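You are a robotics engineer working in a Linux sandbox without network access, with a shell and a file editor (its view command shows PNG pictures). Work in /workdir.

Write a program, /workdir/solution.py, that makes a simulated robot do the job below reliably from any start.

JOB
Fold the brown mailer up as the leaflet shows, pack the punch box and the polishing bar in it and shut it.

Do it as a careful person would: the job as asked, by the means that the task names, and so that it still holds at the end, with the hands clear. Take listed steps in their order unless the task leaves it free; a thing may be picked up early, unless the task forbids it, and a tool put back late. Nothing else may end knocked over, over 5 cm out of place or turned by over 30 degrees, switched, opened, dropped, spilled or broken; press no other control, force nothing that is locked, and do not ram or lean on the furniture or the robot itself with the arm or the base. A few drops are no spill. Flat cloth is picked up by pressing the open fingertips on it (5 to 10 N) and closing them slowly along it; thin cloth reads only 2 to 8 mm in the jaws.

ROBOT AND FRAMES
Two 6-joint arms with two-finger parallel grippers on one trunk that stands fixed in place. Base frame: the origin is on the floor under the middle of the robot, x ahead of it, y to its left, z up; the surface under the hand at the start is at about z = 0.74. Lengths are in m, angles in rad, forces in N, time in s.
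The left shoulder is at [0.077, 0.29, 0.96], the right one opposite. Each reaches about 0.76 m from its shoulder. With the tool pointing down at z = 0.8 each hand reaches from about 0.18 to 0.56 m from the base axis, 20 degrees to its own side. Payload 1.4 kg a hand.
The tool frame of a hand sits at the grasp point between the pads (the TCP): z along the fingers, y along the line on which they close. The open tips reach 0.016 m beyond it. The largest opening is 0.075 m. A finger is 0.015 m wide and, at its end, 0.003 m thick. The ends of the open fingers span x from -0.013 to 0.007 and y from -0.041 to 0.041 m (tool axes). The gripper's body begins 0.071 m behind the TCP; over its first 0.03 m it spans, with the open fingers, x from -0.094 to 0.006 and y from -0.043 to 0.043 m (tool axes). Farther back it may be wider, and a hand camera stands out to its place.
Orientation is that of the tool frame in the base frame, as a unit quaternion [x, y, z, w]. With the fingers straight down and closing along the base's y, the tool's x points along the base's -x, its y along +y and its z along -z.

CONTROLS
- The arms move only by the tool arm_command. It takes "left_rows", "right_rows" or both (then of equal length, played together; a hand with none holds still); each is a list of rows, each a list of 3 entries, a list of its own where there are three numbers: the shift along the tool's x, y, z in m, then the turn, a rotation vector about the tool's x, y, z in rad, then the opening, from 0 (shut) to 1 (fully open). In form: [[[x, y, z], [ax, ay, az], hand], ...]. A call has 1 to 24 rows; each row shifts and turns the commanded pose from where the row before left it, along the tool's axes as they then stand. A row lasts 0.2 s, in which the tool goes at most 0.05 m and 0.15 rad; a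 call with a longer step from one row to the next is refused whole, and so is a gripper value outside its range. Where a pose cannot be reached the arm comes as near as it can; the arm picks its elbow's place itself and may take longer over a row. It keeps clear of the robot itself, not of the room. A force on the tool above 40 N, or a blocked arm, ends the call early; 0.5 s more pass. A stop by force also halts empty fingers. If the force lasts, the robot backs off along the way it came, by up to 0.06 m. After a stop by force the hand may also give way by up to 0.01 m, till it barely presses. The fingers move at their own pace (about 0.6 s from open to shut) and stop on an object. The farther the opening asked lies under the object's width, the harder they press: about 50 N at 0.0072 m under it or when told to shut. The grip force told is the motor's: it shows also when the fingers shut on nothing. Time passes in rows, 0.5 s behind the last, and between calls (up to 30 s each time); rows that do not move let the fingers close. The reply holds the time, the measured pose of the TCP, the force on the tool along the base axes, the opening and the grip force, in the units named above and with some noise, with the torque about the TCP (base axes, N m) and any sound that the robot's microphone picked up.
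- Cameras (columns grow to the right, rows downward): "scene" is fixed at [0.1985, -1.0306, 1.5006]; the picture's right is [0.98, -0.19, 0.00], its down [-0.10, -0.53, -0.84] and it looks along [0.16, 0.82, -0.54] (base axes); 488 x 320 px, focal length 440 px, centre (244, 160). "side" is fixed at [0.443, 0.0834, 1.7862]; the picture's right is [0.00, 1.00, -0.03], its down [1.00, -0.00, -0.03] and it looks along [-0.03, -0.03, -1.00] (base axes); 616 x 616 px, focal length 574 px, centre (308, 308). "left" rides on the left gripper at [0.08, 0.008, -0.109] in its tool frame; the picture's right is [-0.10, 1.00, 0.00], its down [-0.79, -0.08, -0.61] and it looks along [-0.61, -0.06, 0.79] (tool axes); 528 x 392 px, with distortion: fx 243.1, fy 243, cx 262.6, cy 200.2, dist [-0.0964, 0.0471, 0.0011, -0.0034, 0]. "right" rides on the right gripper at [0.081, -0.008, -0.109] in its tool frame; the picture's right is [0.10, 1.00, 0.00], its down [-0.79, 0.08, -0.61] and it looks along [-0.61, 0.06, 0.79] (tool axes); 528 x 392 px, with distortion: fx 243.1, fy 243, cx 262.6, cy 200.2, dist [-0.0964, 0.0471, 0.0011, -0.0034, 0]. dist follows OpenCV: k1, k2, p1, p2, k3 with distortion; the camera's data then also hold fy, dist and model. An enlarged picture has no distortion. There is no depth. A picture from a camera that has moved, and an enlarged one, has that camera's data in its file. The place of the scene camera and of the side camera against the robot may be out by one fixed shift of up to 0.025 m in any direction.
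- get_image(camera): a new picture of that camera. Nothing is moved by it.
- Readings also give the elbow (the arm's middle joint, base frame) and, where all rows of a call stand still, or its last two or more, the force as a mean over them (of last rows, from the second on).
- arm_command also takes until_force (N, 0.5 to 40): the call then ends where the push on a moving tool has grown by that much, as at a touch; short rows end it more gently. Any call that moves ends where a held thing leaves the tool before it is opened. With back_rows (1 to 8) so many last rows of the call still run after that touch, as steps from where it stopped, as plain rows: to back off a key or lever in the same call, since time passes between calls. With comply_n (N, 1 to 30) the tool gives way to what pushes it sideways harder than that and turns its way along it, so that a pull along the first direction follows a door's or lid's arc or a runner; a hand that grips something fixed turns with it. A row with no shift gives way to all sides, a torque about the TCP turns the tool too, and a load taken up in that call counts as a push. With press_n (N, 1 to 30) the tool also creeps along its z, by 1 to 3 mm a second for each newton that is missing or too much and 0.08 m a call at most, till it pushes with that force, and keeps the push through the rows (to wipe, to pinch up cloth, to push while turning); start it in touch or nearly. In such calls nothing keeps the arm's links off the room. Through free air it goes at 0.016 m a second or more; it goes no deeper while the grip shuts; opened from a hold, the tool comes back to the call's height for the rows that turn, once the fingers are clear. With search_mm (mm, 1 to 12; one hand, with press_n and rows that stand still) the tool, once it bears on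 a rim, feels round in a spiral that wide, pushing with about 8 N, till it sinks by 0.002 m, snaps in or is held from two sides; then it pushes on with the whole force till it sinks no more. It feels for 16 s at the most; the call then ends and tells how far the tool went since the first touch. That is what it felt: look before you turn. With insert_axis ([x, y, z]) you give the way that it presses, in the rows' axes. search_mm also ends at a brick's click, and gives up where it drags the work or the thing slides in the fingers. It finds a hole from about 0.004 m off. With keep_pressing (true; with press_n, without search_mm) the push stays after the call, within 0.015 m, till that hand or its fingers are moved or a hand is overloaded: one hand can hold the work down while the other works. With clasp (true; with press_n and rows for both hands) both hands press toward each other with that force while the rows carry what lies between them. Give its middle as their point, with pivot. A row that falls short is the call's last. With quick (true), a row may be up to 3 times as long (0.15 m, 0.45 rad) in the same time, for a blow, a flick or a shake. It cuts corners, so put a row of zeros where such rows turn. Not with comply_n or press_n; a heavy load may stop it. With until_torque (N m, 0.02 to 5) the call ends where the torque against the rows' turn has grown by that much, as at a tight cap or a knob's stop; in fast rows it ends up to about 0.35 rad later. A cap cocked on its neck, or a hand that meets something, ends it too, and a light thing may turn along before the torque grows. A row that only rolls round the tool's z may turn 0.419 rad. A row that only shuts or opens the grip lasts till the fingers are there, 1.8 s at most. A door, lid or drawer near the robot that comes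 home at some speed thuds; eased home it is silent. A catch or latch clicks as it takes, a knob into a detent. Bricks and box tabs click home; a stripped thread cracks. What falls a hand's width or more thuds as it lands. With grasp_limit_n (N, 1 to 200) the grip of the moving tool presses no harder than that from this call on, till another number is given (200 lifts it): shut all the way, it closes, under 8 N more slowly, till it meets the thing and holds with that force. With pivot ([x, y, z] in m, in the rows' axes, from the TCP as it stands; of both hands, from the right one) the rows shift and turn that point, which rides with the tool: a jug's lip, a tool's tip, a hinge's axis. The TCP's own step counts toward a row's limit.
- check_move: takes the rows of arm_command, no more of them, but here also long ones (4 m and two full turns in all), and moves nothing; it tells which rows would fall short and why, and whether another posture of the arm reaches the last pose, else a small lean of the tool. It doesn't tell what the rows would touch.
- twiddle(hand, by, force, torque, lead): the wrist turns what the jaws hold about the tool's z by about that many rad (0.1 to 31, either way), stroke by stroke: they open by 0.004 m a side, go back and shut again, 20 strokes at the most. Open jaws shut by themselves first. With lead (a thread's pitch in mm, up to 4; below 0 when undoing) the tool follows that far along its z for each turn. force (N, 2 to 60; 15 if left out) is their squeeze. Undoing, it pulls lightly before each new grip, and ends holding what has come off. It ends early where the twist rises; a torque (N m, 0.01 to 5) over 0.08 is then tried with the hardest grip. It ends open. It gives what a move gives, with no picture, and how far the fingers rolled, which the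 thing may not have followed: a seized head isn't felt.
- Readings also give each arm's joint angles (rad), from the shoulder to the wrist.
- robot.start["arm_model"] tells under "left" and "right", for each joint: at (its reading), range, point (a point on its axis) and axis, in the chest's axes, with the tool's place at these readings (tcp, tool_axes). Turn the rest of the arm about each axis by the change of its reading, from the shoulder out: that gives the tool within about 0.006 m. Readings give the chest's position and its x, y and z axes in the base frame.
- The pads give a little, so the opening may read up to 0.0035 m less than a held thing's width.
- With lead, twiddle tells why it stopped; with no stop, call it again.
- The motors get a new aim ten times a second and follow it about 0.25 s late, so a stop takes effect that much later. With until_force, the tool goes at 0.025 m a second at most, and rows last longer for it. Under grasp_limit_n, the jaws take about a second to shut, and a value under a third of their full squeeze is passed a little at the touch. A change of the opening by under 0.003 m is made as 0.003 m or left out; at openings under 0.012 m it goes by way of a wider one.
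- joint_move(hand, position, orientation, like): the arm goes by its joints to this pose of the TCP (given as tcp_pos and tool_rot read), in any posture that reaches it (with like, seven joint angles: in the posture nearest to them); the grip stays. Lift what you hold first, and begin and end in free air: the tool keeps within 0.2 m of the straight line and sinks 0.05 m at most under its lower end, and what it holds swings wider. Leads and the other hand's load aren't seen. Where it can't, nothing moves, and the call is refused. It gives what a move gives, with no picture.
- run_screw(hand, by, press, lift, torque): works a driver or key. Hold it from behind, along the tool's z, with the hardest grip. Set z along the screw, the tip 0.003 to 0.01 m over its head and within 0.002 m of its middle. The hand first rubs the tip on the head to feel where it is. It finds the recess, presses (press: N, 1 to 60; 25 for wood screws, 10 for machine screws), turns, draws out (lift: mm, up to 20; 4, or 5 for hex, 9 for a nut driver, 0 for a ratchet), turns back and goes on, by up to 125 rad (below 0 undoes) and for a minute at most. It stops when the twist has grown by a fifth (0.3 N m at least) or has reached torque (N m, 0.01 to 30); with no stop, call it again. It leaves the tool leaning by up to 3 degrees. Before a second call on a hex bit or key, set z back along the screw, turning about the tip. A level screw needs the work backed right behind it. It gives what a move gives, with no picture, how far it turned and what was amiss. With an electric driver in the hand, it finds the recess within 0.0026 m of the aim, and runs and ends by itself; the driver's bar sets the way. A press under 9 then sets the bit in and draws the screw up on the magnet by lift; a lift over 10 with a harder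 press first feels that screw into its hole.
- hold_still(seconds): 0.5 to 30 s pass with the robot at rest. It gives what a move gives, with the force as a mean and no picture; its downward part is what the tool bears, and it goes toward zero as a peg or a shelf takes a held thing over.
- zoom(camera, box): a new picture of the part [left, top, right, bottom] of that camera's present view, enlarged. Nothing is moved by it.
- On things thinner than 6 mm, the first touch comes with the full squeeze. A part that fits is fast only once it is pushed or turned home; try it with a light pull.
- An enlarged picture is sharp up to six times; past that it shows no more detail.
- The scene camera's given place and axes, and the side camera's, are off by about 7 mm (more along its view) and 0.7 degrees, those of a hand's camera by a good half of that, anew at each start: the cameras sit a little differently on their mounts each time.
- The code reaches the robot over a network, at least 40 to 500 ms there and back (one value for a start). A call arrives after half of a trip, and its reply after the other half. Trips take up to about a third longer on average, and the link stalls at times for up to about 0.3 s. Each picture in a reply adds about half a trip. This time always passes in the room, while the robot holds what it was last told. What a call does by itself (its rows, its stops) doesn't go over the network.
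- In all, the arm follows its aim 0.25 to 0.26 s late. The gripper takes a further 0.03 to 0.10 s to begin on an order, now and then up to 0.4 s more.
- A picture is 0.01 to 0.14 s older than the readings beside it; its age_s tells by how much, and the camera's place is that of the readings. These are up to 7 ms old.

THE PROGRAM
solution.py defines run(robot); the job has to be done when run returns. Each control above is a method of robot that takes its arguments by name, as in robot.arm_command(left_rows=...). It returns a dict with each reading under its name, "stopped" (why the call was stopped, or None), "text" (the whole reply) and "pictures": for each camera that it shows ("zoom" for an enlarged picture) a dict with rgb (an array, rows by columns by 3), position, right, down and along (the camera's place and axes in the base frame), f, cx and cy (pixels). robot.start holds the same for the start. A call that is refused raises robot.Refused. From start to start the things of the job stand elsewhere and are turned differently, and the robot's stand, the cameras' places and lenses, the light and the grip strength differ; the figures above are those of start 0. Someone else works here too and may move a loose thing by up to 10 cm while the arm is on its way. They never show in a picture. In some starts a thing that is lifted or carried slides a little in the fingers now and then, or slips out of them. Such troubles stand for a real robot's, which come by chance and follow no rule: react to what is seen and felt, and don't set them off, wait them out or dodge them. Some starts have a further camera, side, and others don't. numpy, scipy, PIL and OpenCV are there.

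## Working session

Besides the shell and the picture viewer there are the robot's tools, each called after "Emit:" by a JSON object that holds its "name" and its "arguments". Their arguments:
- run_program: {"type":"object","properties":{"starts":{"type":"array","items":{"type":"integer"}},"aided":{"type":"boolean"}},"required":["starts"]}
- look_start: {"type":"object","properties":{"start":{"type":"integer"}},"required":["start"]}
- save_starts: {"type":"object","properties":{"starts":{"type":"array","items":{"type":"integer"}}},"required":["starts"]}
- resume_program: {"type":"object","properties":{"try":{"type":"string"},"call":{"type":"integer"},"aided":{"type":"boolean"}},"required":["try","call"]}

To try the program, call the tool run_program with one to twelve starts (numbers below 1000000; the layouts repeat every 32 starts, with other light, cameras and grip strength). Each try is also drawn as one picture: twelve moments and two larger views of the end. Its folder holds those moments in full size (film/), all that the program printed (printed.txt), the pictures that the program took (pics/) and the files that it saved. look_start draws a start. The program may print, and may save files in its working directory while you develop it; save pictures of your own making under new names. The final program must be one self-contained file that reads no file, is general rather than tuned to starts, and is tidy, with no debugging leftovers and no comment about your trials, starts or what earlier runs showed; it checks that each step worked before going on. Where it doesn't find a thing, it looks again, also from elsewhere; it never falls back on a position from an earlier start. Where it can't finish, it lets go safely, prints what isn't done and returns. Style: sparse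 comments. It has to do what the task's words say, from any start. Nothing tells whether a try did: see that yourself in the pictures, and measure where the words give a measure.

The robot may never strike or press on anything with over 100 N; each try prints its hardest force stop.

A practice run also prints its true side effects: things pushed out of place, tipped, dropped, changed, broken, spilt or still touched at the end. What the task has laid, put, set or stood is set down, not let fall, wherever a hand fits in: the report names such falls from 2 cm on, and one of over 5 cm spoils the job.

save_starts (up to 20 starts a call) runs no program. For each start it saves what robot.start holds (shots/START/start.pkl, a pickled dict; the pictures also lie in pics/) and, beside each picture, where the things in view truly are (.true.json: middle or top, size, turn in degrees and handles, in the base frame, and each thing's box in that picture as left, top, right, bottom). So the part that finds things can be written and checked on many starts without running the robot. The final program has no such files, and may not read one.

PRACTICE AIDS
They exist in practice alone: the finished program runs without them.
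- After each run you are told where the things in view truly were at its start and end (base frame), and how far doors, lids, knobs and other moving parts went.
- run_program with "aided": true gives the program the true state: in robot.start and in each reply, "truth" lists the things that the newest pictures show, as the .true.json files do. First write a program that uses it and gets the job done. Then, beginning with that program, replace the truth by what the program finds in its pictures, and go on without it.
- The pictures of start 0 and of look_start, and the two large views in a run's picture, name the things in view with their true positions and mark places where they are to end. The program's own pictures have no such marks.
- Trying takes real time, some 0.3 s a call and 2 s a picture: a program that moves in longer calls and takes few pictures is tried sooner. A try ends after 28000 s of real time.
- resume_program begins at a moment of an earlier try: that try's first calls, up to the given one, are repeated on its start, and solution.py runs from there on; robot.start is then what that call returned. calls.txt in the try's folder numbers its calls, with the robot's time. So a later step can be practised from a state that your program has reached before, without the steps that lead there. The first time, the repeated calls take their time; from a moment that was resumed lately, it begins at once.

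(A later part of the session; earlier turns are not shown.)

```bash
cd /workdir && cat src/f_*.py && sed -n 1,300p src/g_*.py
```

```text
# ---------------------------------------------------------------- looking

BENCH = PLAN[::3, ::3].reshape(-1, 3)
BENCH = BENCH[(np.abs(BENCH[:, 1]) < .33) & (BENCH[:, 0] < .63)]


class Scout(Rig):
    """Takes pictures and keeps up with where the mailer and the items are."""

    def __init__(self, robot):
        super().__init__(robot)
        self.lenses = {name: View(picture) for name, picture in robot.start['pictures'].items()}
        self.fixed = [name for name in self.lenses if name not in ('left', 'right')]
        self.greys, self.views = {}, []

    def lens(self, camera, postures):
        """A camera as it stands with the arms in these postures."""
        lens = self.lenses[camera]
        for hand, q in zip(self.hands, postures):
            if hand.name == camera:
                lens.eye, lens.axes = hand.camera(q)
        lens.blind(np.vstack([hand.balls(q, hand.opening if q is hand.measured else OPEN) for hand, q in zip(self.hands, postures)]))
        return lens

    def picture(self, camera, points=None):
        """A view from a camera, enlarged round the given points."""
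        lens = self.lens(camera, [hand.measured for hand in self.hands])
        pixels = vec(ZERO[:2], lens.size) if points is None else lens.project(points).clip(0, lens.size)
        part = max(((np.ptp(pixels, axis=0) + lens.size * .08) / lens.size).max(), 1 / 6)
        if part > .84:
            view = View(self.robot.get_image(camera=camera)['pictures'][camera])
        else:
            corner = ((pixels.min(0) + pixels.max(0) - lens.size * part) / 2).clip(0, lens.size * (1 - part))
            box = np.r_[corner, corner + lens.size * part].astype(int).tolist()
            view = View(self.robot.zoom(camera=camera, box=box)['pictures']['zoom'])
        view.camera, view.eye, view.axes, view.balls = camera, lens.eye, lens.axes, lens.balls
        view.doubt = (.0005, .0003) if camera in self.fixed else (.0007, .002)
        bare = BENCH[BENCH[:, 0] > (self.edge or .4) + .02]
        if self.mailer:
            bare = bare[(box_distance(bare, self.mailer.boxes()) > .025) & ~self.mailer.sight(view.eye, bare, -1)[0]]
        if (grey := view.table_colour(bare)) is not None:
            self.greys[camera] = grey
        view.balance(self.greys.get(camera, np.full(3, 128, 'f4')))
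        return view

    def viewpoints(self, hand, target, count, distances):
        """Random free postures from which the hand's camera looks down at the target, past its fingers."""
        place, found = CAMERA_MOUNT[hand.side][0], []
        for _ in range(count * 60):
            axes = hand.aim(*self.random.uniform((-10, 0, -60), (115, 55, 110)))
            sight = axes @ vec(-sin(20), 0, cos(20))
            q = hand.posture(target - sight * self.random.uniform(*distances) - axes @ (place - TCP_TO_TIP), axes)
            if sight[2] < -sin(33) and joint_room(q) > .1 and self.clearance(hand, hand.balls(q, OPEN)).min() > .025:
                found.append(q)
                if len(found) == count:
                    break
        return found

    def lens_with(self, camera, hand, q):
        return self.lens(camera, [q if each is hand else each.measured for each in self.hands])

    def scan(self, hand, points, wanted):
        """A view of as many of the wanted points of the table as may be; those shown are then wanted less."""
        targets = self.random.choice(points, 8, p=wanted / wanted.sum())
        options = [q for target in targets for q in self.viewpoints(hand, target, 3, (.3, .42))]
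        self.visit(hand, max(options, key=lambda q: self.lens_with(hand.name, hand, q).shows(points) @ wanted, default=hand.q))
        view = self.picture(hand.name)
        wanted[view.shows(points)] *= .2
        return view

    def survey(self):
        """Finds the flat blank, calibrates arms and cameras on it, then finds the table's edge and the items."""
        self.mailer = None
        self.retire(*self.hands)
        wide = [self.picture(camera) for camera in self.lenses]
        wanted = np.ones(len(BENCH))
        for hand in self.hands * 3:
            pose, score = find_blank(wide)
            if score > .6:
                break
            wide.append(self.scan(hand, BENCH, wanted))
            self.retire(hand)
        self.mailer = flat_blank(pose)
        shots, stills = self.tour()
        good = [shot for shot in shots if register(shot[2], pose)]
        for _ in range(2):
            if min(sum(owner is hand for owner, _, _ in good) for hand in self.hands) < 4:
                raise Trouble('the blank is not where it seemed to be')
            errors, found, misfits = solve_errors(self.hands, good, pose)
            for hand, q, view in shots:
                view.eye, view.axes = hand.camera(q, errors[self.hands.index(hand)])
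            pose, good = found, [shot for shot in shots if register(shot[2], found)]
        if np.percentile(misfits, 80) > 3:
            raise Trouble('the views of the blank disagree')
        for hand, each in zip(self.hands, errors):
            hand.calibrate(each)
        self.mailer = flat_blank(pose)
        self.fixed = [view.camera for view in stills if register(view, pose)]
        for view in stills + wide:
            source = next((still for still in stills if still.camera == view.camera), None)
            if source:
                self.lenses[view.camera].eye, self.lenses[view.camera].axes = view.eye, view.axes = source.eye, source.axes
        views = [view for view in wide if view.camera in self.fixed] + [view for _, _, view in good]
        self.edge = -find_table_edge(views, self.mailer, -AHEAD, (-.46, -.15), (-.3, .3))
        self.widths = {hand: find_table_edge(views, self.mailer, LEFT * hand.side, (.26, .58), (self.edge + .02, .7))
                       for hand in self.hands}
        for name in ITEM_HALF:
            self.locate(name, views)

    def tour(self):
        """Views of the blank by each hand from varied postures, and the least hidden one by each fixed camera."""
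        stops, shots, stills = {}, [], {}
        for hand in self.hands:
            postures, chosen = self.viewpoints(hand, self.mailer.at(0, 50, 0), 60, (.2, .33)), []
            while postures and len(chosen) < 9:
                chosen.append(max(postures, key=lambda q: norm(np.array(chosen + [hand.q]) - q).min()))
            stops[hand] = chosen
        for hand, count in ((self.left, 5), (self.right, 9), (self.left, 4)):
            for _ in range(min(count, len(stops[hand])) + 1):
                for camera in self.fixed:
                    shown = len(shown_edges(self.lens(camera, [each.measured for each in self.hands]), self.mailer)[0])
                    if shown > stills.get(camera, (0,))[0] * 1.2:
                        stills[camera] = shown, self.picture(camera, self.mailer.corners())
                if count and stops[hand]:
                    self.visit(hand, stops[hand].pop(np.argmin(np.abs(np.array(stops[hand]) - hand.q).max(1))))
                    view = self.picture(hand.name)
                    view.tips = find_fingertips(hand, view)
                    shots.append((hand, hand.measured, view))
                    count -= 1
            self.retire(hand)
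        return shots, [view for _, view in stills.values()]

    def locate(self, name, views=()):
        """Finds an item on the table: in the given views, else in new ones, first where it was last."""
        low, high = vec(self.edge, -self.widths[self.right]), vec(self.leaflet(), self.widths[self.left])
        last = self.items.get(name, (.4, .3 if name == 'punch box' else -.3))[:2]
        points = PLAN[::4, ::4].reshape(-1, 3)
        points = points[((points[:, :2] > low) & (points[:, :2] < high)).all(1)]
        wanted = 1 / (norm(points[:, :2] - last) + .06) ** 3
        for attempt in range(8):
            finds = [find_item(view, name, (low + high) / 2, (high - low) / 2) for view in views]
            pose, score = max(finds, key=lambda find: find[1], default=(None, 0))
            if score > .5 - .03 * attempt:
                self.items[name] = pose
                return pose
            idle = [hand for hand in self.hands if hand is not self.holder]
            hand = max(idle, key=lambda hand: wanted @ (points[:, 1] * hand.side > 0))
            views = [self.scan(hand, points, wanted)] + [self.picture(camera) for camera in self.fixed[:attempt]]
        raise Trouble(f'the {name} is nowhere to be seen')

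    def vantage(self, hand, worked):
        """A posture from which the hand sees much of the mailer, the worked panels most, and hides little."""
        weights = np.array([1 if name in worked else .2 for name in NAMES])

        def worth(q):
            lenses = [self.lens_with(camera, hand, q) for camera in [hand.name] + self.fixed]
            seen = [np.bincount(shown_edges(lens, self.mailer)[0], minlength=len(NAMES)) for lens in lenses]
            if 'floor' in worked:
                seen[0][0] = len(shown_inside(lenses[0], self.mailer))
            return (np.sqrt(seen[0]) + np.sqrt(sum(seen))) @ weights - np.abs(q - hand.q) @ JOINT_LEVER * 5

        target = self.mailer.corners().mean(0)
        return max(self.viewpoints(hand, target, 24, (.27, .4)), key=worth, default=hand.q)

    def look(self, worked=(), moving=True):
        """Updates the mailer from new pictures. The creases of the worked panels may stand anywhere."""
        for _ in range(4):
            for hand in self.hands:
                if moving and hand is not self.holder:
                    self.visit(hand, self.vantage(hand, worked))
            cameras = [hand.name for hand in self.hands] + self.fixed
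            self.views = [self.picture(camera, self.mailer.corners()) for camera in cameras]
            if mailer := track(self.views, self.mailer, worked):
                self.mailer = mailer
                return
            moving = True
        raise Trouble('the mailer cannot be made out')


# ---------------------------------------------------------------- the job

def lid_grip(m, force=ZERO):
    return m.grip('lid', 56, 150, 212, -1, force)


def across_wall(m, lean, tilt):
    """Tool axes with the jaws across a side wall; the tool leans in from the side and away from the robot."""
    down, back = m.dir(-sin(lean), 0, -cos(lean)), m.dir(0, 1, 0)
    return axes_of(down * sin(tilt) - back * cos(tilt), down * cos(tilt) + back * sin(tilt))


def jaw_on(point, normal, axes, opening, gap, push):
    """The finger that lies toward +opening touches a face at this point and pushes against its normal."""
    corner = axes[:, 0] * (1.5 - 5.5 * np.clip(axes[:, 0] @ normal / .08, -1, 1)) + opening * (gap / 2 + 3 * (opening @ normal < 0))
    return Way(point - corner / 1e3, axes, gap, -push * normal)


def vee(m, lid, tuck, tilt, force, gap=None, reach=32, lid_reach=None, out=0):
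    """The jaws astride the corner of lid and tuck flap, one finger on the outside of each."""
    bent = m.to(lid=lid, tuck=tuck)
    across, down, aside = m.dir(0, cos(tilt), sin(tilt)), m.dir(0, sin(tilt), -cos(tilt)), m.dir(1, 0, 0)
    axes = axes_of(down * sin(50) + aside * cos(50), down * cos(50) - aside * sin(50))
    if gap is None:
        point, normal = bent.at(25, 198 + reach, -1.5 - out, 'tuck'), bent.dir(0, 0, -1, 'lid')
        gap = (bent.at(0, 198, -1.5, 'lid') - point) @ normal / (across @ normal) * 1e3
    else:
        point = bent.at(25, 198 - lid_reach, -1.5, 'lid') - across * gap / 1e3
    return Way(point + across * gap / 2e3 - axes[:, 0] * .007, axes, gap, m.dir(0, -force[1], -force[0]))


def item_grip(pose, flip, lean, tilt):
    axes = about(UP, pose[2] + flip) @ about(AHEAD, tilt) @ about(LEFT, -lean) @ DOWN
    return Way(vec(*pose[:2], TABLE + .007 + .009 * abs(sin(tilt))) + axes[:, 2] * (.006, .006, 0), axes)


class Job(Scout):
    def __init__(self, robot):
        super().__init__(robot)
        self.held = self.lid_hand = None

    def home(self, x=.44, y=0, turn=0):
        """A pose with the front wall toward the robot."""
        return vec(x + max(0, self.edge - .38), y, turn - 90)

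    def stations(self):
        """Poses with the lid toward the lid hand: to begin, to fold the front wall and to fold the back wall."""
        x, side = np.clip(self.edge + .13, .405, .455), self.lid_hand.side
        return [vec(x, y * side, 90 + turn * side) for x, y, turn in ((x, -.02, -90), (x, -.1, -70), (min(x, .435), .04, -117))]

    # Small moves

    def press(self, hand, point, axes, force):
        tip = point + UP * HALF_CARD - tip_corner(axes, UP)
        self.travel(hand, Way(tip + UP * .035, axes, 0))
        hand.line(Way(tip + UP * .012))
        hand.line(Way(tip), Way(force=force), step=.006)
        self.go()

    def enter(self, hand, way, gap, offset):
        self.travel(hand, Way(way.tip + offset, way.axes, gap))
        hand.line(Way(way.tip), step=.015)

    def pinch(self, hand, way, gap, offset):
        self.enter(hand, way, gap, offset)
        hand.pause(5, gap=0)
        self.go()
        if not 1.2 < hand.opening < 7:
            raise Trouble(f'the {hand.name} hand missed the card')

    def sweep(self, hand, m, flap, contact, angle, end, radius, push, most):
        """Pushes a flap round its crease; the push follows what the flap turns out to need."""
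        aside, last = 0, angle
        for _ in range(16):
            goal = min(end, max(angle + 17, 28))
            for step in np.linspace(last, goal, 2 + int(abs(goal - last) / 9))[1:]:
                bent = m.to(**{flap: step})
                ahead, out = bent.dir(0, 0, 1, flap), bent.dir(flap != 'tuck', flap == 'tuck', 0, flap)
                force = ahead * push * np.interp(step, (0, 17, 32, 60), (0, 1, 1, .68)) + out * aside
                hand.line(replace(contact(step), force=force), step=.01)
            self.braced(hand)
            lag, slope = hand.lag(), hand.jacobian(hand.measured)
            angle, last = goal + np.degrees(np.arctan2(lag @ ahead, radius + lag @ out)), goal
            if angle > end - 5:
                return push * .68
            give = slope / STIFFNESS @ slope.T
            push = np.clip(push - np.clip(.7 * (lag @ ahead) / (ahead @ give @ ahead), -1.2, 1.5), .5, most)
            aside = np.clip(.7 * aside - .35 * (lag @ out) / (out @ give @ out), -1, 1)
        raise Trouble(f'the {flap} does not give')

    # Holding the mailer by its lid

    def hold_lid(self, hand, pose):
        """The hand takes the lid, unless it has it, and carries the mailer to the pose."""
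        if self.holder is not hand:
            if self.holder:
                self.carry(self.home())
                self.let_go()
                self.look()
            self.held = self.mailer.of(hand)
            way = lid_grip(self.held)
            self.pinch(hand, way, 34, -.07 * way.axes[:, 2])
            self.holder = hand
        self.carry(pose)

    def carry(self, pose):
        self.retire(self.other(self.holder))
        if self.holder.way.force.any():
            self.holder.line(lid_grip(self.held, -UP))
        self.holder.line(*[lid_grip(self.held.to(self.held.toward(pose, part))) for part in np.arange(1, 7) / 6], step=.015)
        self.go()
        self.held, self.mailer = self.held.to(pose), self.mailer.to(pose)

    def upright(self):
        """Raises back wall and lid into one upright plane and presses the mailer on the table.

        The hand also pushes forward, or the lid's spring would tip the box back.
        """
        hand, m, lid, back = self.holder, self.held, self.held['lid'], self.held.dir(0, 1, 0)
        if m['back'] < 85:
            hand.line(lid_grip(m.to(back=88, lid=lid + 7), -UP), lid_grip(m.to(back=92, lid=lid + 5), -4 * UP), step=.008)
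        hand.line(Way(force=-14 * UP - 2 * back), lid_grip(m.to(back=92, lid=6), -14 * UP - 3 * back),
                  lid_grip(m.to(back=92, lid=-3), -14 * UP - 3.4 * back), step=.008)
        self.go()
        for _ in range(4):
            behind = hand.lag() @ back
            if m['back'] > 85 and behind < .001:
                shift = back * max(behind - .003, -.008)
                m, self.mailer = (each.to(each.pose + shift) for each in (m, self.mailer))
                hand.line(hand.way.shifted(shift), Way())
            elif m['back'] < 85 and abs(behind) > .0025:
                hand.pause(3, force=hand.way.force - .55 * np.sign(behind) * back)
            self.go()
        self.held, self.mailer = m.to(back=89, lid=11), self.mailer.to(back=89, lid=0)

    def let_go(self):
        if self.holder:
            self.holder.withdraw(.08, 34)
            self.go()
            self.holder, self.mailer = None, self.mailer.to(lid=9)

    # Laying the blank out

    def lay_out(self):
        """Turns the blank's lid to the nearer side, with the items out of the way."""
        self.lid_hand = self.left if abs(wrap(self.mailer.pose[2])) < 90 else self.right
        self.clear_table()
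        self.look()
        for _ in range(14):
            goal = self.stations()[0]
            if abs(wrap(goal[2] - self.mailer.pose[2])) < 7 and norm(self.mailer.to(goal).at(0, 20, 0) - self.mailer.at(0, 20, 0)) < .015:
                self.clear_table()
                return self.look()
            self.drag()
            self.look(moving=False)
        raise Trouble('the blank does not follow the fingers')

    def drag(self):
        """One stroke of two fingertips on the blank. It slips under them, so they go farther than it has to."""
        m, goal = self.mailer, self.stations()[0]
        middle, turn = m.at(0, 20, 0), wrap(goal[2] - m.pose[2])
        off = m.to(goal).at(0, 20, 0) - middle
        turn, off = np.clip(turn * 1.7 + np.clip(turn * 2, -12, 12), -80, 80), off * min(1.5, .1 / norm(off))

        def stroke(hand, part, span):
            points = [middle + off * k + about(UP, turn * part * (k - .5)) @ LEFT * span * hand.side for k in np.linspace(0, 1, 16)]
            options = [[Way(point, hand.aim(*aim)) for point in points] for aim in ((45, 25), (30, 40), (75, 25), (80, 40))]
            return next((ways for ways in options if self.ease(hand, *ways[::5]) > .05), None)

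        plans = ([stroke(hand, part, span) for hand in self.hands] for span in (.085, .07) for part in (1, .6, .2))
        strokes = next((plan for plan in plans if all(plan)), None)
        if strokes is None:
            raise Trouble('the blank is out of reach')
        for hand, ways in zip(self.hands, strokes):
            self.press(hand, ways[0].tip, ways[0].axes, -5 * UP)
        for hand, ways in zip(self.hands, strokes):
            offset = hand.way.tip - ways[0].tip
            hand.line(*[Way(b.tip + offset, force=2.2 * unit(b.tip - a.tip) - 5 * UP) for a, b in zip(ways, ways[1:])])
        self.go()
        for hand in self.hands:
            hand.shift(UP * .04)
            hand.pause(3, gap=OPEN)
        self.go()
        self.mailer = m.to(m.pose + (*off[:2] * .65, turn * .5))

    # Front and back wall

    def crease_lid(self):
        """Bends the lid up a little, by pushing on the tuck flap's cut edge, so that fingers fit under it."""
        self.lay_out()
        hand, other = self.lid_hand, self.other(self.lid_hand)
        m = self.mailer.of(hand)
        self.press(other, m.at(0, 85, 0), other.aim(90, 30, 90), m.dir(0, 4, -17))

        def edge(lid, beyond=0, force=None):
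            return Way(m.to(lid=lid).at(0, 249.5 + beyond, -1, 'tuck') + m.dir(0, .003, 0), force=force)

        start = max(0, m['lid'] - 1)
        self.travel(hand, Way(edge(start, 7).tip + UP * .035, hand.aim(90, 4, 90), 0))
        hand.line(edge(start, 7).shifted(UP * .012))
        hand.line(edge(start, 7).shifted(-.002 * UP), edge(start, -8).shifted(-.001 * UP), edge(start, 0, m.dir(0, -9, -2.5)), step=.004)
        self.go()
        for angles in ((2, 5, 8, 12), (16, 20, 25), (30, 36), (42, 48)):
            hand.line(*[edge(lid, 0, m.to(lid=lid).dir(0, -9, min(1.6, lid * .08), 'lid')) for lid in angles if lid > start], step=.008)
            self.go()
        hand.line(edge(35, 0, m.dir(0, -3, 0)), edge(25, 10, ZERO), edge(25, 30))
        self.go()
        other.shift(UP * .06)
        self.go()
        self.mailer = m.to(lid=15)

    def fold_front(self):
        """One hand rocks the blank by its raised lid; the other takes the front wall and bends it well over."""
        hand, other = self.lid_hand, self.other(self.lid_hand)
        m = self.mailer.of(hand)
        _, bend, leave = self.stations()

        def grip(front, pose=None, lift=0, push=0, heading=100):
            return m.to(pose, lift=lift, front=front).grip('front', 30, -72, heading, 1, -push * UP)

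        if m['front'] < 30:
            self.travel(hand, Way(m.at(0, 150, 25, 'lid'), hand.aim(70, 30), 0))
            hand.line(Way(m.at(0, 150, 4)), Way(force=-6 * UP), step=.006)
            self.go()
            self.mailer = m.to(rock=-m['lid'], lift=m['lid'])
            self.pinch(other, grip(30, lift=20.5, heading=110), 57, m.dir(0, -.06, 0))
            self.mailer = m
            hand.shift(UP * .07)
            self.retire(hand)
            other.line(grip(40, lift=8, heading=110), grip(50, push=5, heading=108), grip(60, push=5, heading=105), step=.01)
        else:
            way = grip(m['front'])
            self.retire(hand)
            self.pinch(other, way, 30, -.05 * way.axes[:, 2])
        first = max(60, m['front'])
        other.line(*[grip(first + (90 - first) * k, m.toward(bend, k), push=3) for k in np.linspace(0, 1, 8)], step=.02)
        other.line(*[grip(front, bend, push=6) for front in (100, 110, 120, 128, 134, 138)], step=.01)
        self.wait(7)
        other.line(*[grip(front, bend, push=2) for front in (125, 110, 95, 80)])
        other.line(*[grip(80, m.to(bend).toward(leave, k), push=1) for k in np.arange(1, 10) / 9], step=.02)
        self.settle(other)
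        other.withdraw(.06, 22)
        self.go()
        self.mailer = m.to(leave, front=80)

    def fold_back(self):
        """One hand takes the tuck flap and swings the back wall over, then turns the front toward the robot."""
        hand, other = self.lid_hand, self.other(self.lid_hand)
        m = self.mailer.of(hand)
        self.press(other, m.of(other).at(130, 0, 0), other.aim(80, 55, 60), -11 * UP)

        def grip(back, lid, force=ZERO, pose=None):
            return m.to(pose, back=back, lid=lid, tuck=0).grip('tuck', -10, 215, -140, -1, force)

        way = Way(m.at(-10, 215, 0, 'tuck'), grip(max(30, m['back'] + m['lid']), 0).axes)
        self.pinch(hand, way, 45, m.dir(.03, .052, 0, 'tuck'))
        steps = zip((18, 25, 35, 45, 55, 65, 75, 85, 95, 105, 115, 122), (14, 16, 18, 18, 18, 18, 16, 16, 14, 14, 12, 12))
        hand.line(*[grip(back, lid, m.to(back=back).dir(0, 0, 1.8, 'back')) for back, lid in steps if back > m['back']])
        hand.line(Way(force=m.dir(0, -1, -3.5)))
        self.go()
        self.mailer = m.to(back=115, lid=12)
        other.withdraw(.05)
        self.retire(other)
        hand.line(*[grip(back, lid, m.dir(0, -.5, -4.5)) for back, lid in ((128, 10), (134, 8), (140, 6), (144, 4))])
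        self.wait(7)
        hand.line(*[grip(back, 12, UP * (82 - back) / 16) for back in (130, 115, 100, 90, 84)])
        self.go()
        hand.line(*[grip(84, 12, pose=m.toward(self.home(), k)) for k in np.arange(1, 10) / 9], step=.015)
        self.settle(hand)
        hand.withdraw(.06, 30)
        self.go()
        self.mailer = m.to(self.home(), back=77, lid=17)

    # Ears and side walls

    def open_ears(self, hand):
        return [ear for ear in ('front_ear', 'back_ear') if self.angle(hand, ear) < 78]

    def fold_ears(self, hand):
        """The other hand steadies the front wall while this one pushes the ears on its side well over."""
        other = self.other(hand)
        steady = self.mailer.of(other)

        def grip(front, push, pose=None):
            return steady.to(pose, front=front).grip('front', 38, -80, 122, 1, -push * UP)

        way = grip(steady['front'], 0)
        self.pinch(other, way, 30, -.05 * way.axes[:, 2])
        off = steady.toward(self.home(), 1) - steady.pose
        pose = self.home() if norm(off[:2]) > .015 or abs(off[2]) > 6 else steady.pose
        other.line(*[grip(85, 1, steady.toward(pose, k)) for k in np.linspace(0, 1, 5)], grip(85, 7, pose), step=.015)
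        self.go()
        self.mailer = steady.to(pose, front=85)
        if pose is not steady.pose:
            self.holder = other
            self.look()
            self.holder = None
        for ear in self.open_ears(hand):
            self.fold_ear(hand, ear)
        other.line(grip(steady['front'], 1, pose))
```

```bash
cd /workdir && sed -n 300,740p src/g_*.py
```

```text
        other.line(grip(steady['front'], 1, pose))
        other.withdraw(.07, 22)
        hand.shift(UP * .05)
        self.go()

    def fold_ear(self, hand, ear):
        m, front = self.mailer.of(hand), ear == 'front_ear'

        def contact(angle, push=0):
            bent = m.to(**{ear: angle})
            normal = bent.dir(0, 0, -1, ear)
            axes = hand.aim(np.interp(angle, (0, 90, 150), (65, 60, 72) if front else (80, 60, 58)), 52,
                            np.interp(angle, (90, 140), (90, 102)))
            height = -66 if front else np.interp(angle, (90, 146), (63, 56))
            point = bent.at(np.interp(angle, (60, 140), (109, 105)), height, -1.5, ear)
            return Way(point - tip_corner(axes, normal), axes, 0, -push * normal)

        start = m[ear] - 22
        self.enter(hand, contact(start), 0, m.dir(.04, 0, .012))
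        for angles in ((-5, 8, 20, 35), (50, 65, 80, 95), (110, 125, 137, 146)):
            hand.line(*[contact(angle, np.interp(angle - m[ear], (0, 17), (0, 2.7))) for angle in angles if angle > start], step=.008)
            self.go()
        self.wait(4)
        hand.line(*[contact(angle, np.interp(angle, (85, 150), (0, 2.7))) for angle in (135, 120, 105, 90, 75)], step=.015)
        hand.shift(m.dir(.045, 0, .03))
        self.go()
        self.mailer = m.to(**{ear: 90})

    def fold_side(self, hand):
        other, bare = self.other(hand), self.holder is not self.other(hand)
        self.hold_lid(other, self.home(turn=4 * other.side))
        if bare:
            self.look()
        m = self.mailer.of(hand)
        if m['outer'] < 70 or m['top'] + m['inner'] < 110:
            self.roll(hand, m)
        else:
            self.upright()
            self.enter(hand, Way(m.at(55, 0, 29), across_wall(m, 0, 36)), 60, UP * .055)
        self.mailer = self.mailer.of(hand).to(outer=90, top=85, inner=95)
        self.seat(hand, self.mailer)
        self.lock(hand, self.mailer)

    def roll(self, hand, m):
        """Gets a finger under the side's three panels, raises them and rolls them over the ears."""
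        def contact(angles, v, lean, tilt, gap, push, reach=38):
            bent = m.to(**dict(zip(('outer', 'top', 'inner'), angles)))
            return jaw_on(bent.at(144.2 + reach, v, -1.5, 'inner'), bent.dir(0, 0, -1, 'inner'), across_wall(m, lean, tilt),
                          m.dir(-cos(lean), 0, sin(lean)), gap, push)

        self.holder.line(*[lid_grip(self.held.to(rock=rock)) for rock in (0, 8, 16)])
        self.go()
        self.mailer = m.to(rock=14)
        self.enter(hand, Way(m.at(190, 24, 6), across_wall(m, 55, 0)), 0, m.dir(.035, 0, 0))
        self.go()
        hand.line(contact((12, 1, 1), 22, 55, 0, 0, 1, 44), step=.008)
        self.holder.line(*[lid_grip(self.held.to(rock=rock)) for rock in (8, 0)])
        self.go()
        self.mailer, self.held = (each.to(each.pose - m.dir(0, .004, 0)) for each in (m, self.held))
        self.upright()
        m = self.mailer
        hand.line(*[contact((outer, 5, 4), v, lean, tilt, 0, 1.7) for outer, v, lean, tilt in (
            (25, 18, 55, 4), (40, 13, 55, 10), (55, 9, 52, 16), (70, 4, 48, 21), (88, 0, 45, 25))], step=.015)
        self.go()
        hand.line(*[contact((90, 8, 6), 0, lean, 27, gap, 2, reach)
                    for lean, gap, reach in zip((44, 43, 42, 41, 40, 40), range(10, 70, 10), range(36, 18, -3))])
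        self.go()
        for top, lean, tilt in (25, 40, 29), (45, 38, 32), (65, 35, 35), (80, 33, 38), (88, 32, 38):
            way = contact((92, top, 10), 0, lean, tilt, 64, 3.5, 21)
            hand.line(replace(way, force=way.force if top < 70 else -3.5 * UP), step=.012)
        self.go()
        hand.line(*[contact((91, 90, inner), 0, lean, 39, gap, 3.5, reach)
                    for inner, lean, gap, reach in ((16, 30, 62, 29), (24, 24, 56, 35), (35, 16, 47, 36), (48, 10, 38, 36))], step=.012)
        self.go()

    def seat(self, hand, m):
        """Squeezes inner and outer wall together, then strokes lightly down them to draw the tab into its slot."""
        def astride(width, height, push=0, gap=None):
            return Way(m.at(79.5 - width / 2, 0, height), across_wall(m, 0, 36), gap, push * m.dir(0, .28, -1))

        hand.line(astride(33, 29, 2, 33), astride(25, 25, 1, 25), Way())
        self.go()
        for height in (22, 15, 14, 13):
            hand.line(astride(20, height + 1, gap=0), astride(12, height))
            hand.pause(6)
            self.go(grasp_limit_n=40)
            if hand.opening < 11:
                break
            hand.line(astride(24, 22, gap=27), Way(), Way(), astride(24, 15, 2), Way())
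            self.go()
        for gap in (9.2, 9.6, 9.3):
            hand.line(astride(10, 22, gap=20), Way(), Way(), astride(10, 20), Way())
            self.go(grasp_limit_n=200)
            hand.pause(5, gap=gap)
            self.go()
            hand.line(astride(10, 14, 20), Way(), Way(), astride(10, 14))
            if self.go():
                break
        hand.line(astride(20, 16, gap=30), astride(50, 30, gap=70), Way(), step=.01)
        hand.withdraw(.07)
        self.go()

    def lock(self, hand, m):
        axes = across_wall(m, 0, 34)
        tip = m.at(72, -6, 61) - tip_corner(axes, UP)
        self.travel(hand, Way(tip + UP * .03, axes, 0))
        hand.line(Way(tip + UP * .012))
        hand.line(Way(tip), Way(force=m.dir(0, 6, -25)), Way(), step=.006)
        hand.shift(UP * .04)
        return self.go()

    # The items

    def grips(self, hand, pose, leans, tilts):
        """The ways (flip, lean, tilt) to take an item at this pose, the best first."""
        def worth(option):
            way = item_grip(pose, *option)
            ease = self.ease(hand, way, way.shifted(UP * .07), *[way.shifted(-back * way.axes[:, 2]) for back in (.03, .07)])
            return ease if ease < .02 else min(ease, .2) + 1 - .008 * abs(option[2] - tilts[0]) - .002 * abs(option[1] - leans[0])

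        rated = [(worth(option), option) for option in itertools.product((0, 180), leans, tilts)]
        return [option for value, option in sorted(rated, reverse=True) if value > .02]

    def packing_grips(self, hand, pose):
        return self.grips(hand, pose, (35, 31), np.array([-6, 0, -11]) * hand.side)

    def pick(self, hand, name, option):
        """Looks at an item from just over it, takes it and lifts it. Tells whether it was there."""
        pose = self.items[name]
        way = item_grip(pose, *option)
        over = Way(way.tip - .07 * way.axes[:, 2], way.axes, OPEN)
        self.travel(hand, over)
        hand.pause(2)
        self.go()
        seen, score = find_item(self.picture(hand.name), name, pose[:2], (.04, .04))
        if score < .3:
            seen = self.locate(name)
            self.travel(hand, over)
        seen[2] = pose[2] + wrap(seen[2] - pose[2], 180)
        self.items[name], way = seen, item_grip(seen, *option)
        if (norm(seen[:2] - pose[:2]) > .03 or abs(seen[2] - pose[2]) > 20
                or self.ease(hand, way, way.shifted(-.03 * way.axes[:, 2])) < -.01):
            return False
        hand.line(Way(way.tip - .03 * way.axes[:, 2], way.axes, 56), way, step=.012)
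        hand.pause(5, gap=0)
        self.go(grasp_limit_n=30)
        if not 30 < hand.opening < 43:
            hand.withdraw(.06, 60)
            self.go(grasp_limit_n=200)
            return False
        axes, middle, half = item_box(name, self.items.pop(name))
        places = middle + np.linspace(-1, 1, 5)[:, None] * axes[:, 0] * (half[0] - .012)
        hand.load = np.c_[(places - way.tip) @ way.axes + TCP_TO_TIP, np.full(5, .02)]
        hand.shift(UP * .03, step=.015)
        self.go()
        return True

    def set_down(self, hand, way):
        hand.line(way, Way(force=-3 * UP), Way(), step=.005)
        self.go()
        if hand.opening < 12:
            raise Trouble('an item slipped out of the fingers')
        hand.pause(3, gap=44, force=ZERO)
        hand.load = hand.load[:0]
        self.go(grasp_limit_n=200)

    def needed(self):
        """Boxes round the table space that the mailer and the hands will sweep."""
        start, bend, leave = self.stations()
        boxes, last = [], self.mailer.to(front=self.mailer['front'])
        for goal, creases in (start, {}), (bend, {'front': 90}), (leave, {}), (self.home(), {'back': 90}):
            moved = [last.to(last.toward(goal, part), **creases) for part in np.linspace(0, 1, 7)]
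            boxes += [box for mailer in moved for box in mailer.boxes()]
            last = moved[-1]
        zones = [(self.lid_hand, start, (35, -170), (40, 75)), (self.lid_hand, start, (-10, 255), (40, 30)),
                 (self.lid_hand, leave, (85, 255), (105, 50))] + [(hand, self.home(), (245, 88), (67, 62)) for hand in self.hands]
        for hand, pose, middle, half in zones:
            m = flat_blank(pose).of(hand)
            boxes.append((m.axes[0], m.at(*middle, 0), vec(*half, 20) / 1e3))
        return boxes

    def spare(self, name, poses, boxes):
        """How far an item at each of the poses is from the boxes."""
        rim = vec(*[(x, y, -.8) for x in np.linspace(-1, 1, 5) for y in (-1, 1)]) * ITEM_HALF[name]
        rims = np.array([middle + rim @ axes.T for axes, middle, _ in (item_box(name, pose) for pose in poses)])
        return np.min([box_distance(rims, boxes[k:k + 40]).min(1) for k in range(0, len(boxes), 40)], 0)

    def parking(self, hand, name, boxes, least):
        """A grip, a pose clear of the boxes from which the item can be packed, and the waypoint that lays it there."""
        low, high = (self.edge - .008, .15), (self.leaflet(), self.widths[hand] - .003)
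        poses = vec(*itertools.product(np.arange(.225, .7, .015), np.arange(.2, .48, .015), range(-90, 90, 30)))
        extent = np.abs(np.stack([cos(poses[:, 2]), sin(poses[:, 2])], 1))
        extent = extent * ITEM_HALF[name][0] + extent[:, ::-1] * ITEM_HALF[name][1]
        poses = poses[((poses[:, :2] - extent > low) & (poses[:, :2] + extent < high)).all(1)] * (1, hand.side, 1)
        spare = self.spare(name, poses, boxes)
        order = np.argsort(.04 * norm(poses[:, :2] - self.items[name][:2]) - np.minimum(spare, .03))
        options = self.grips(hand, self.items[name], (20, 5, 32, 42, -8, -20), (0, -7, 7, -14, 14))
        for goal in poses[order[spare[order] > least][:200]]:
            if len(self.packing_grips(hand, goal)) > 2:
                for (flip, lean, tilt), turn in itertools.product(options[:12], (0, 180)):
                    way = item_grip(goal, turn, lean, tilt / 2)
                    if self.ease(hand, way, way.shifted(UP * .05)) > .03:
                        return (flip, lean, tilt), goal, way

    def park(self, hand, name, boxes):
        """Moves an item that is too near the boxes, or that cannot be packed from where it lies."""
        if name not in self.items:
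            self.locate(name)
        for _ in range(4):
            pose = self.items[name]
            spare = self.spare(name, [pose], boxes)[0] if self.packing_grips(hand, pose) else -1
            if spare > .008 or not (plan := self.parking(hand, name, boxes, spare + .005)):
                return
            option, goal, way = plan
            if self.pick(hand, name, option):
                self.travel(hand, replace(way, gap=0).shifted(UP * .03))
                hand.line(way.shifted(UP * .01))
                self.set_down(hand, way)
                self.items[name] = goal
                hand.shift(UP * .05)
                self.go()

    def clear_table(self):
        for hand, name in zip(self.hands, ITEM_HALF):
            self.park(hand, name, self.needed())

    def pack(self, hand, name, level):
        other = self.other(hand)
        self.hold_lid(other, self.home(.42, .04 * other.side, -19 * other.side))
        self.upright()
        self.look()
        for _ in range(4):
            self.park(hand, name, self.mailer.boxes())
            options = self.packing_grips(hand, self.items[name])
            if options and self.pick(hand, name, options[0]):
                break
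        else:
            raise Trouble(f'the {name} cannot be taken')
        m = self.mailer.of(hand)

        def over(v, height, tilt):
            axes = about(UP, m.pose[2] + 90 + 3 * hand.side) @ about(LEFT, -tilt) @ hand.aim(90, 35)
            return Way(m.at(-3.5, v, height + 8.5), axes)

        way_in = [over(-60, 110, 14), over(-10, 85, 14), over(3, 55, 12), over(5, level + 14, 8)]
        self.travel(hand, replace(way_in[0], gap=0).shifted(m.dir(.13, -.02, .02)))
        hand.line(way_in[0])
        hand.line(*way_in[1:], step=.013)
        self.set_down(hand, over(5, level, 6.5))
        hand.line(*way_in[::-1], step=.015)
        self.go()

    def packed(self, name):
        return name not in self.items and any(tinted_area(view, name, self.mailer) > 2e-4 for view in self.views)

    # Wings, tuck flap and lid

    def fold_wing(self, hand):
        """Pushes the wing on the hand's side round, then squeezes it against the lid."""
        m = self.mailer.of(hand)
        axes = axes_of(m.dir(cos(72), -sin(72), 0, 'lid'), m.dir(-sin(72), -cos(72), 0, 'lid'))

        def contact(angle, gap=None, push=0):
            bent = m.to(wing=angle)
            return jaw_on(bent.at(98, np.interp(angle, (100, 150), (158, 150)), -1.5, 'wing'), bent.dir(0, 0, -1, 'wing'), axes,
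                          m.dir(0, 0, 1, 'lid'), np.interp(angle, (30, 90), (0, 44)) if gap is None else gap, push)

        start = m['wing'] - 22
        self.enter(hand, contact(start), contact(start).gap, m.dir(.04, 0, -.012))
        push = self.sweep(hand, m, 'wing', contact, start, 105, .031, 3.3, 6)
        hand.line(contact(118, 39, push * .7), contact(130, 33, push * .3), contact(142, 26), contact(152, 20), contact(163, 14), step=.01)
        self.braced(hand)
        self.wait(3)
        hand.line(contact(140, 30), contact(120, 40), contact(100, 46), contact(75, 46), step=.015)
        hand.shift(m.dir(.06, 0, .01))
        self.go()
        self.mailer = m.to(wing=91)

    def offer_lid(self):
        if self.holder is not self.left or norm(self.held.pose - self.home(.425, 0, 7)):
            self.hold_lid(self.left, self.home(.425, 0, 7))
            self.upright()
            self.look()

    def fold_first_wing(self):
        self.offer_lid()
        self.fold_wing(self.right)

    def pinch_tuck(self, hand, v):
        way = self.mailer.of(hand).grip('tuck', 18, v, -135, -1)
        self.pinch(hand, way, 30, -.06 * way.axes[:, 2])

    def fold_tuck(self):
        """Bends the tuck flap in a pinch, then pushes it farther with the upper finger."""
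        self.offer_lid()
        hand, m = self.right, self.mailer.of(self.right)
        self.pinch_tuck(hand, 230)
        hand.line(*[m.to(tuck=tuck).grip('tuck', 18, 230, -135, -1) for tuck in np.linspace(m['tuck'], 72, 6)], step=.012)
        self.go()
        axes, normal = hand.way.axes, m.to(tuck=72).dir(0, 0, 1, 'tuck')

        def contact(angle, gap=32, push=0):
            bent = m.to(tuck=angle)
            return Way(bent.at(20, 236, -1.5, 'tuck') + normal * gap / 2e3, axes, gap, bent.dir(0, 0, push, 'tuck'))

        hand.line(contact(72, 16, 1.5), contact(70, 32, 2), Way(), step=.006)
        self.braced(hand)
        self.sweep(hand, m, 'tuck', contact, 70, 124, .036, 6.2, 9)
        self.wait(2)
        hand.line(contact(105, 32, 2), contact(85, 32, 1), contact(60, 32), step=.012)
        self.braced(hand)
        hand.withdraw(.05)
        self.go()
        self.mailer = m.to(tuck=73)

    def fold_last_wing(self):
        """With a bent wing the lid offers no hold, so the other hand holds the tuck flap."""
        hand, other = self.hands
        self.pinch_tuck(other, 220)
        other.line(Way(force=-7 * UP))
        self.go()
        mailer = self.mailer
        self.let_go()
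        self.mailer = mailer
        self.fold_wing(hand)
        other.withdraw(.05, 34)
        self.go()
        self.mailer = self.mailer.to(lid=8)

    def shut(self):
        """One hand squeezes the tuck flap in and carries the lid down; the other presses it home."""
        hand, other = self.hands
        m = self.mailer.of(hand)
        lid, tuck = m['lid'], m['tuck']
        self.retire(other)
        start = vee(m, lid, tuck, lid - 25, (0, 0), 62, lid_reach=39)
        self.enter(hand, start, 62, m.dir(0, .004, .045))
        hand.line(vee(m, lid + 6, tuck + 12, lid - 23, (1.2, 0), 58, lid_reach=38),
                  vee(m, lid + 12, 95, lid - 21, (2, 0), 52, lid_reach=37), step=.006)
        self.go()
        hand.line(vee(m, lid + 14, 104, lid - 19, (2.3, 0), reach=36), vee(m, lid + 15, 112, lid - 17, (2.3, 0), reach=35),
                  vee(m, lid + 17, 119, lid - 13, (2.3, 0), reach=34), Way(), step=.006)
        self.go()
        for angle, tilt, force in ((40, 12, (2.8, .4)), (48, 20, (2.8, .3)), (56, 26, (2.8, .2)), (62, 28, (3, .2)), (68, 28, (3.5, .2))):
            hand.line(vee(m, angle, 119, tilt, force), step=.006)
        self.go()
        self.mailer = m = m.of(other).to(lid=70, tuck=115)
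        axes = other.aim(80, 42)

        def on_lid(angle, push=0):
            return Way(m.to(lid=angle).at(42, 178, -1.5, 'lid') - tip_corner(axes, UP), axes, 0, -push * UP)

        self.travel(other, on_lid(60).shifted(m.dir(.05, 0, .05)))
        other.line(on_lid(62).shifted(UP * .01))
        other.line(on_lid(70), on_lid(72, 2.5), step=.006)
        self.go()
        hand.withdraw(.08, 46)
        self.go()
        other.line(on_lid(82, 4), on_lid(91, 5), on_lid(91, 9), step=.006)
        self.wait(20)
        other.shift(UP * .06)
        self.go()
        self.mailer = m.to(lid=91, tuck=90)

    # The whole

    def recover(self):
        """Takes both hands off whatever they touch."""
        self.holder = None
        for hand in self.hands:
            hand.cancel()
            hand.line(Way(gap=min(OPEN, hand.opening + 25) if hand.opening > 1 else None, force=ZERO))
            hand.pause(2)
            for way in (-.05 * hand.way.axes[:, 2], UP * .04):
                if self.ease(hand, hand.way.shifted(way)) > 0:
                    hand.shift(way)
            hand.load = hand.load[:0]
        self.go(grasp_limit_n=200)

    def angle(self, hand, panel):
        return self.mailer.of(hand)[panel]

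    def stages(self):
        """The job in the leaflet's order: (goal, action, the panels that it moves, the test that it is done)."""
        def ends(hand, *panels):
            return [panel + hand.name[0].upper() for panel in panels]

        yield 'raise the lid', self.crease_lid, ['lid'], lambda: self.mailer['lid'] > 10
        yield 'fold the front wall', self.fold_front, ['front', 'lid'], lambda: self.mailer['front'] > 75
        yield 'fold the back wall', self.fold_back, ['back', 'lid'], lambda: self.mailer['back'] > 70
        for hand in self.hands:
            yield (f'fold the {hand.name} ears', partial(self.fold_ears, hand), ends(hand, 'front_ear', 'back_ear') + ['back'],
                   lambda hand=hand: not self.open_ears(hand))
        for hand in self.right, self.left:
            yield (f'lock the {hand.name} side wall', partial(self.fold_side, hand), ends(hand, 'outer', 'top', 'inner'),
                   lambda hand=hand: self.angle(hand, 'outer') > 85 and self.angle(hand, 'top') > 80)
        for hand, name, level in (self.left, 'punch box', 0), (self.right, 'polishing bar', 17):
            yield f'pack the {name}', partial(self.pack, hand, name, level), ['floor'], partial(self.packed, name)
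        yield 'fold the right wing', self.fold_first_wing, ['wingR'], lambda: self.mailer['wingR'] > 83
        yield 'fold the tuck flap', self.fold_tuck, ['tuck'], lambda: self.mailer['tuck'] > 63
        yield 'fold the left wing', self.fold_last_wing, ['wingL', 'lid'], lambda: self.mailer['wingL'] > 83
        yield 'shut the lid', self.shut, ['lid', 'tuck'], lambda: self.mailer['lid'] > 87

    def achieve(self, goal, act, worked=None, done=None):
        """Repeats an action till it has run through and, where there is a test, a look shows that it has worked."""
        for _ in range(4):
            try:
                act()
                if not done:
                    return True
            except Trouble as trouble:
                print(f'{goal}: {trouble}')
                self.recover()
            if done:
                self.look(worked)
                if done():
                    return True
        return False

    def work(self):
        stages = [('find the blank and the items', self.survey), *self.stages()]
        try:
            while stages and self.achieve(*stages[0]):
                del stages[0]
        except Trouble as trouble:
            print(trouble)
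        if stages:
            print('not done:', ', '.join(stage[0] for stage in stages))
            self.recover()
        self.retire(*self.hands)


def run(robot):
    Job(robot).work()
```

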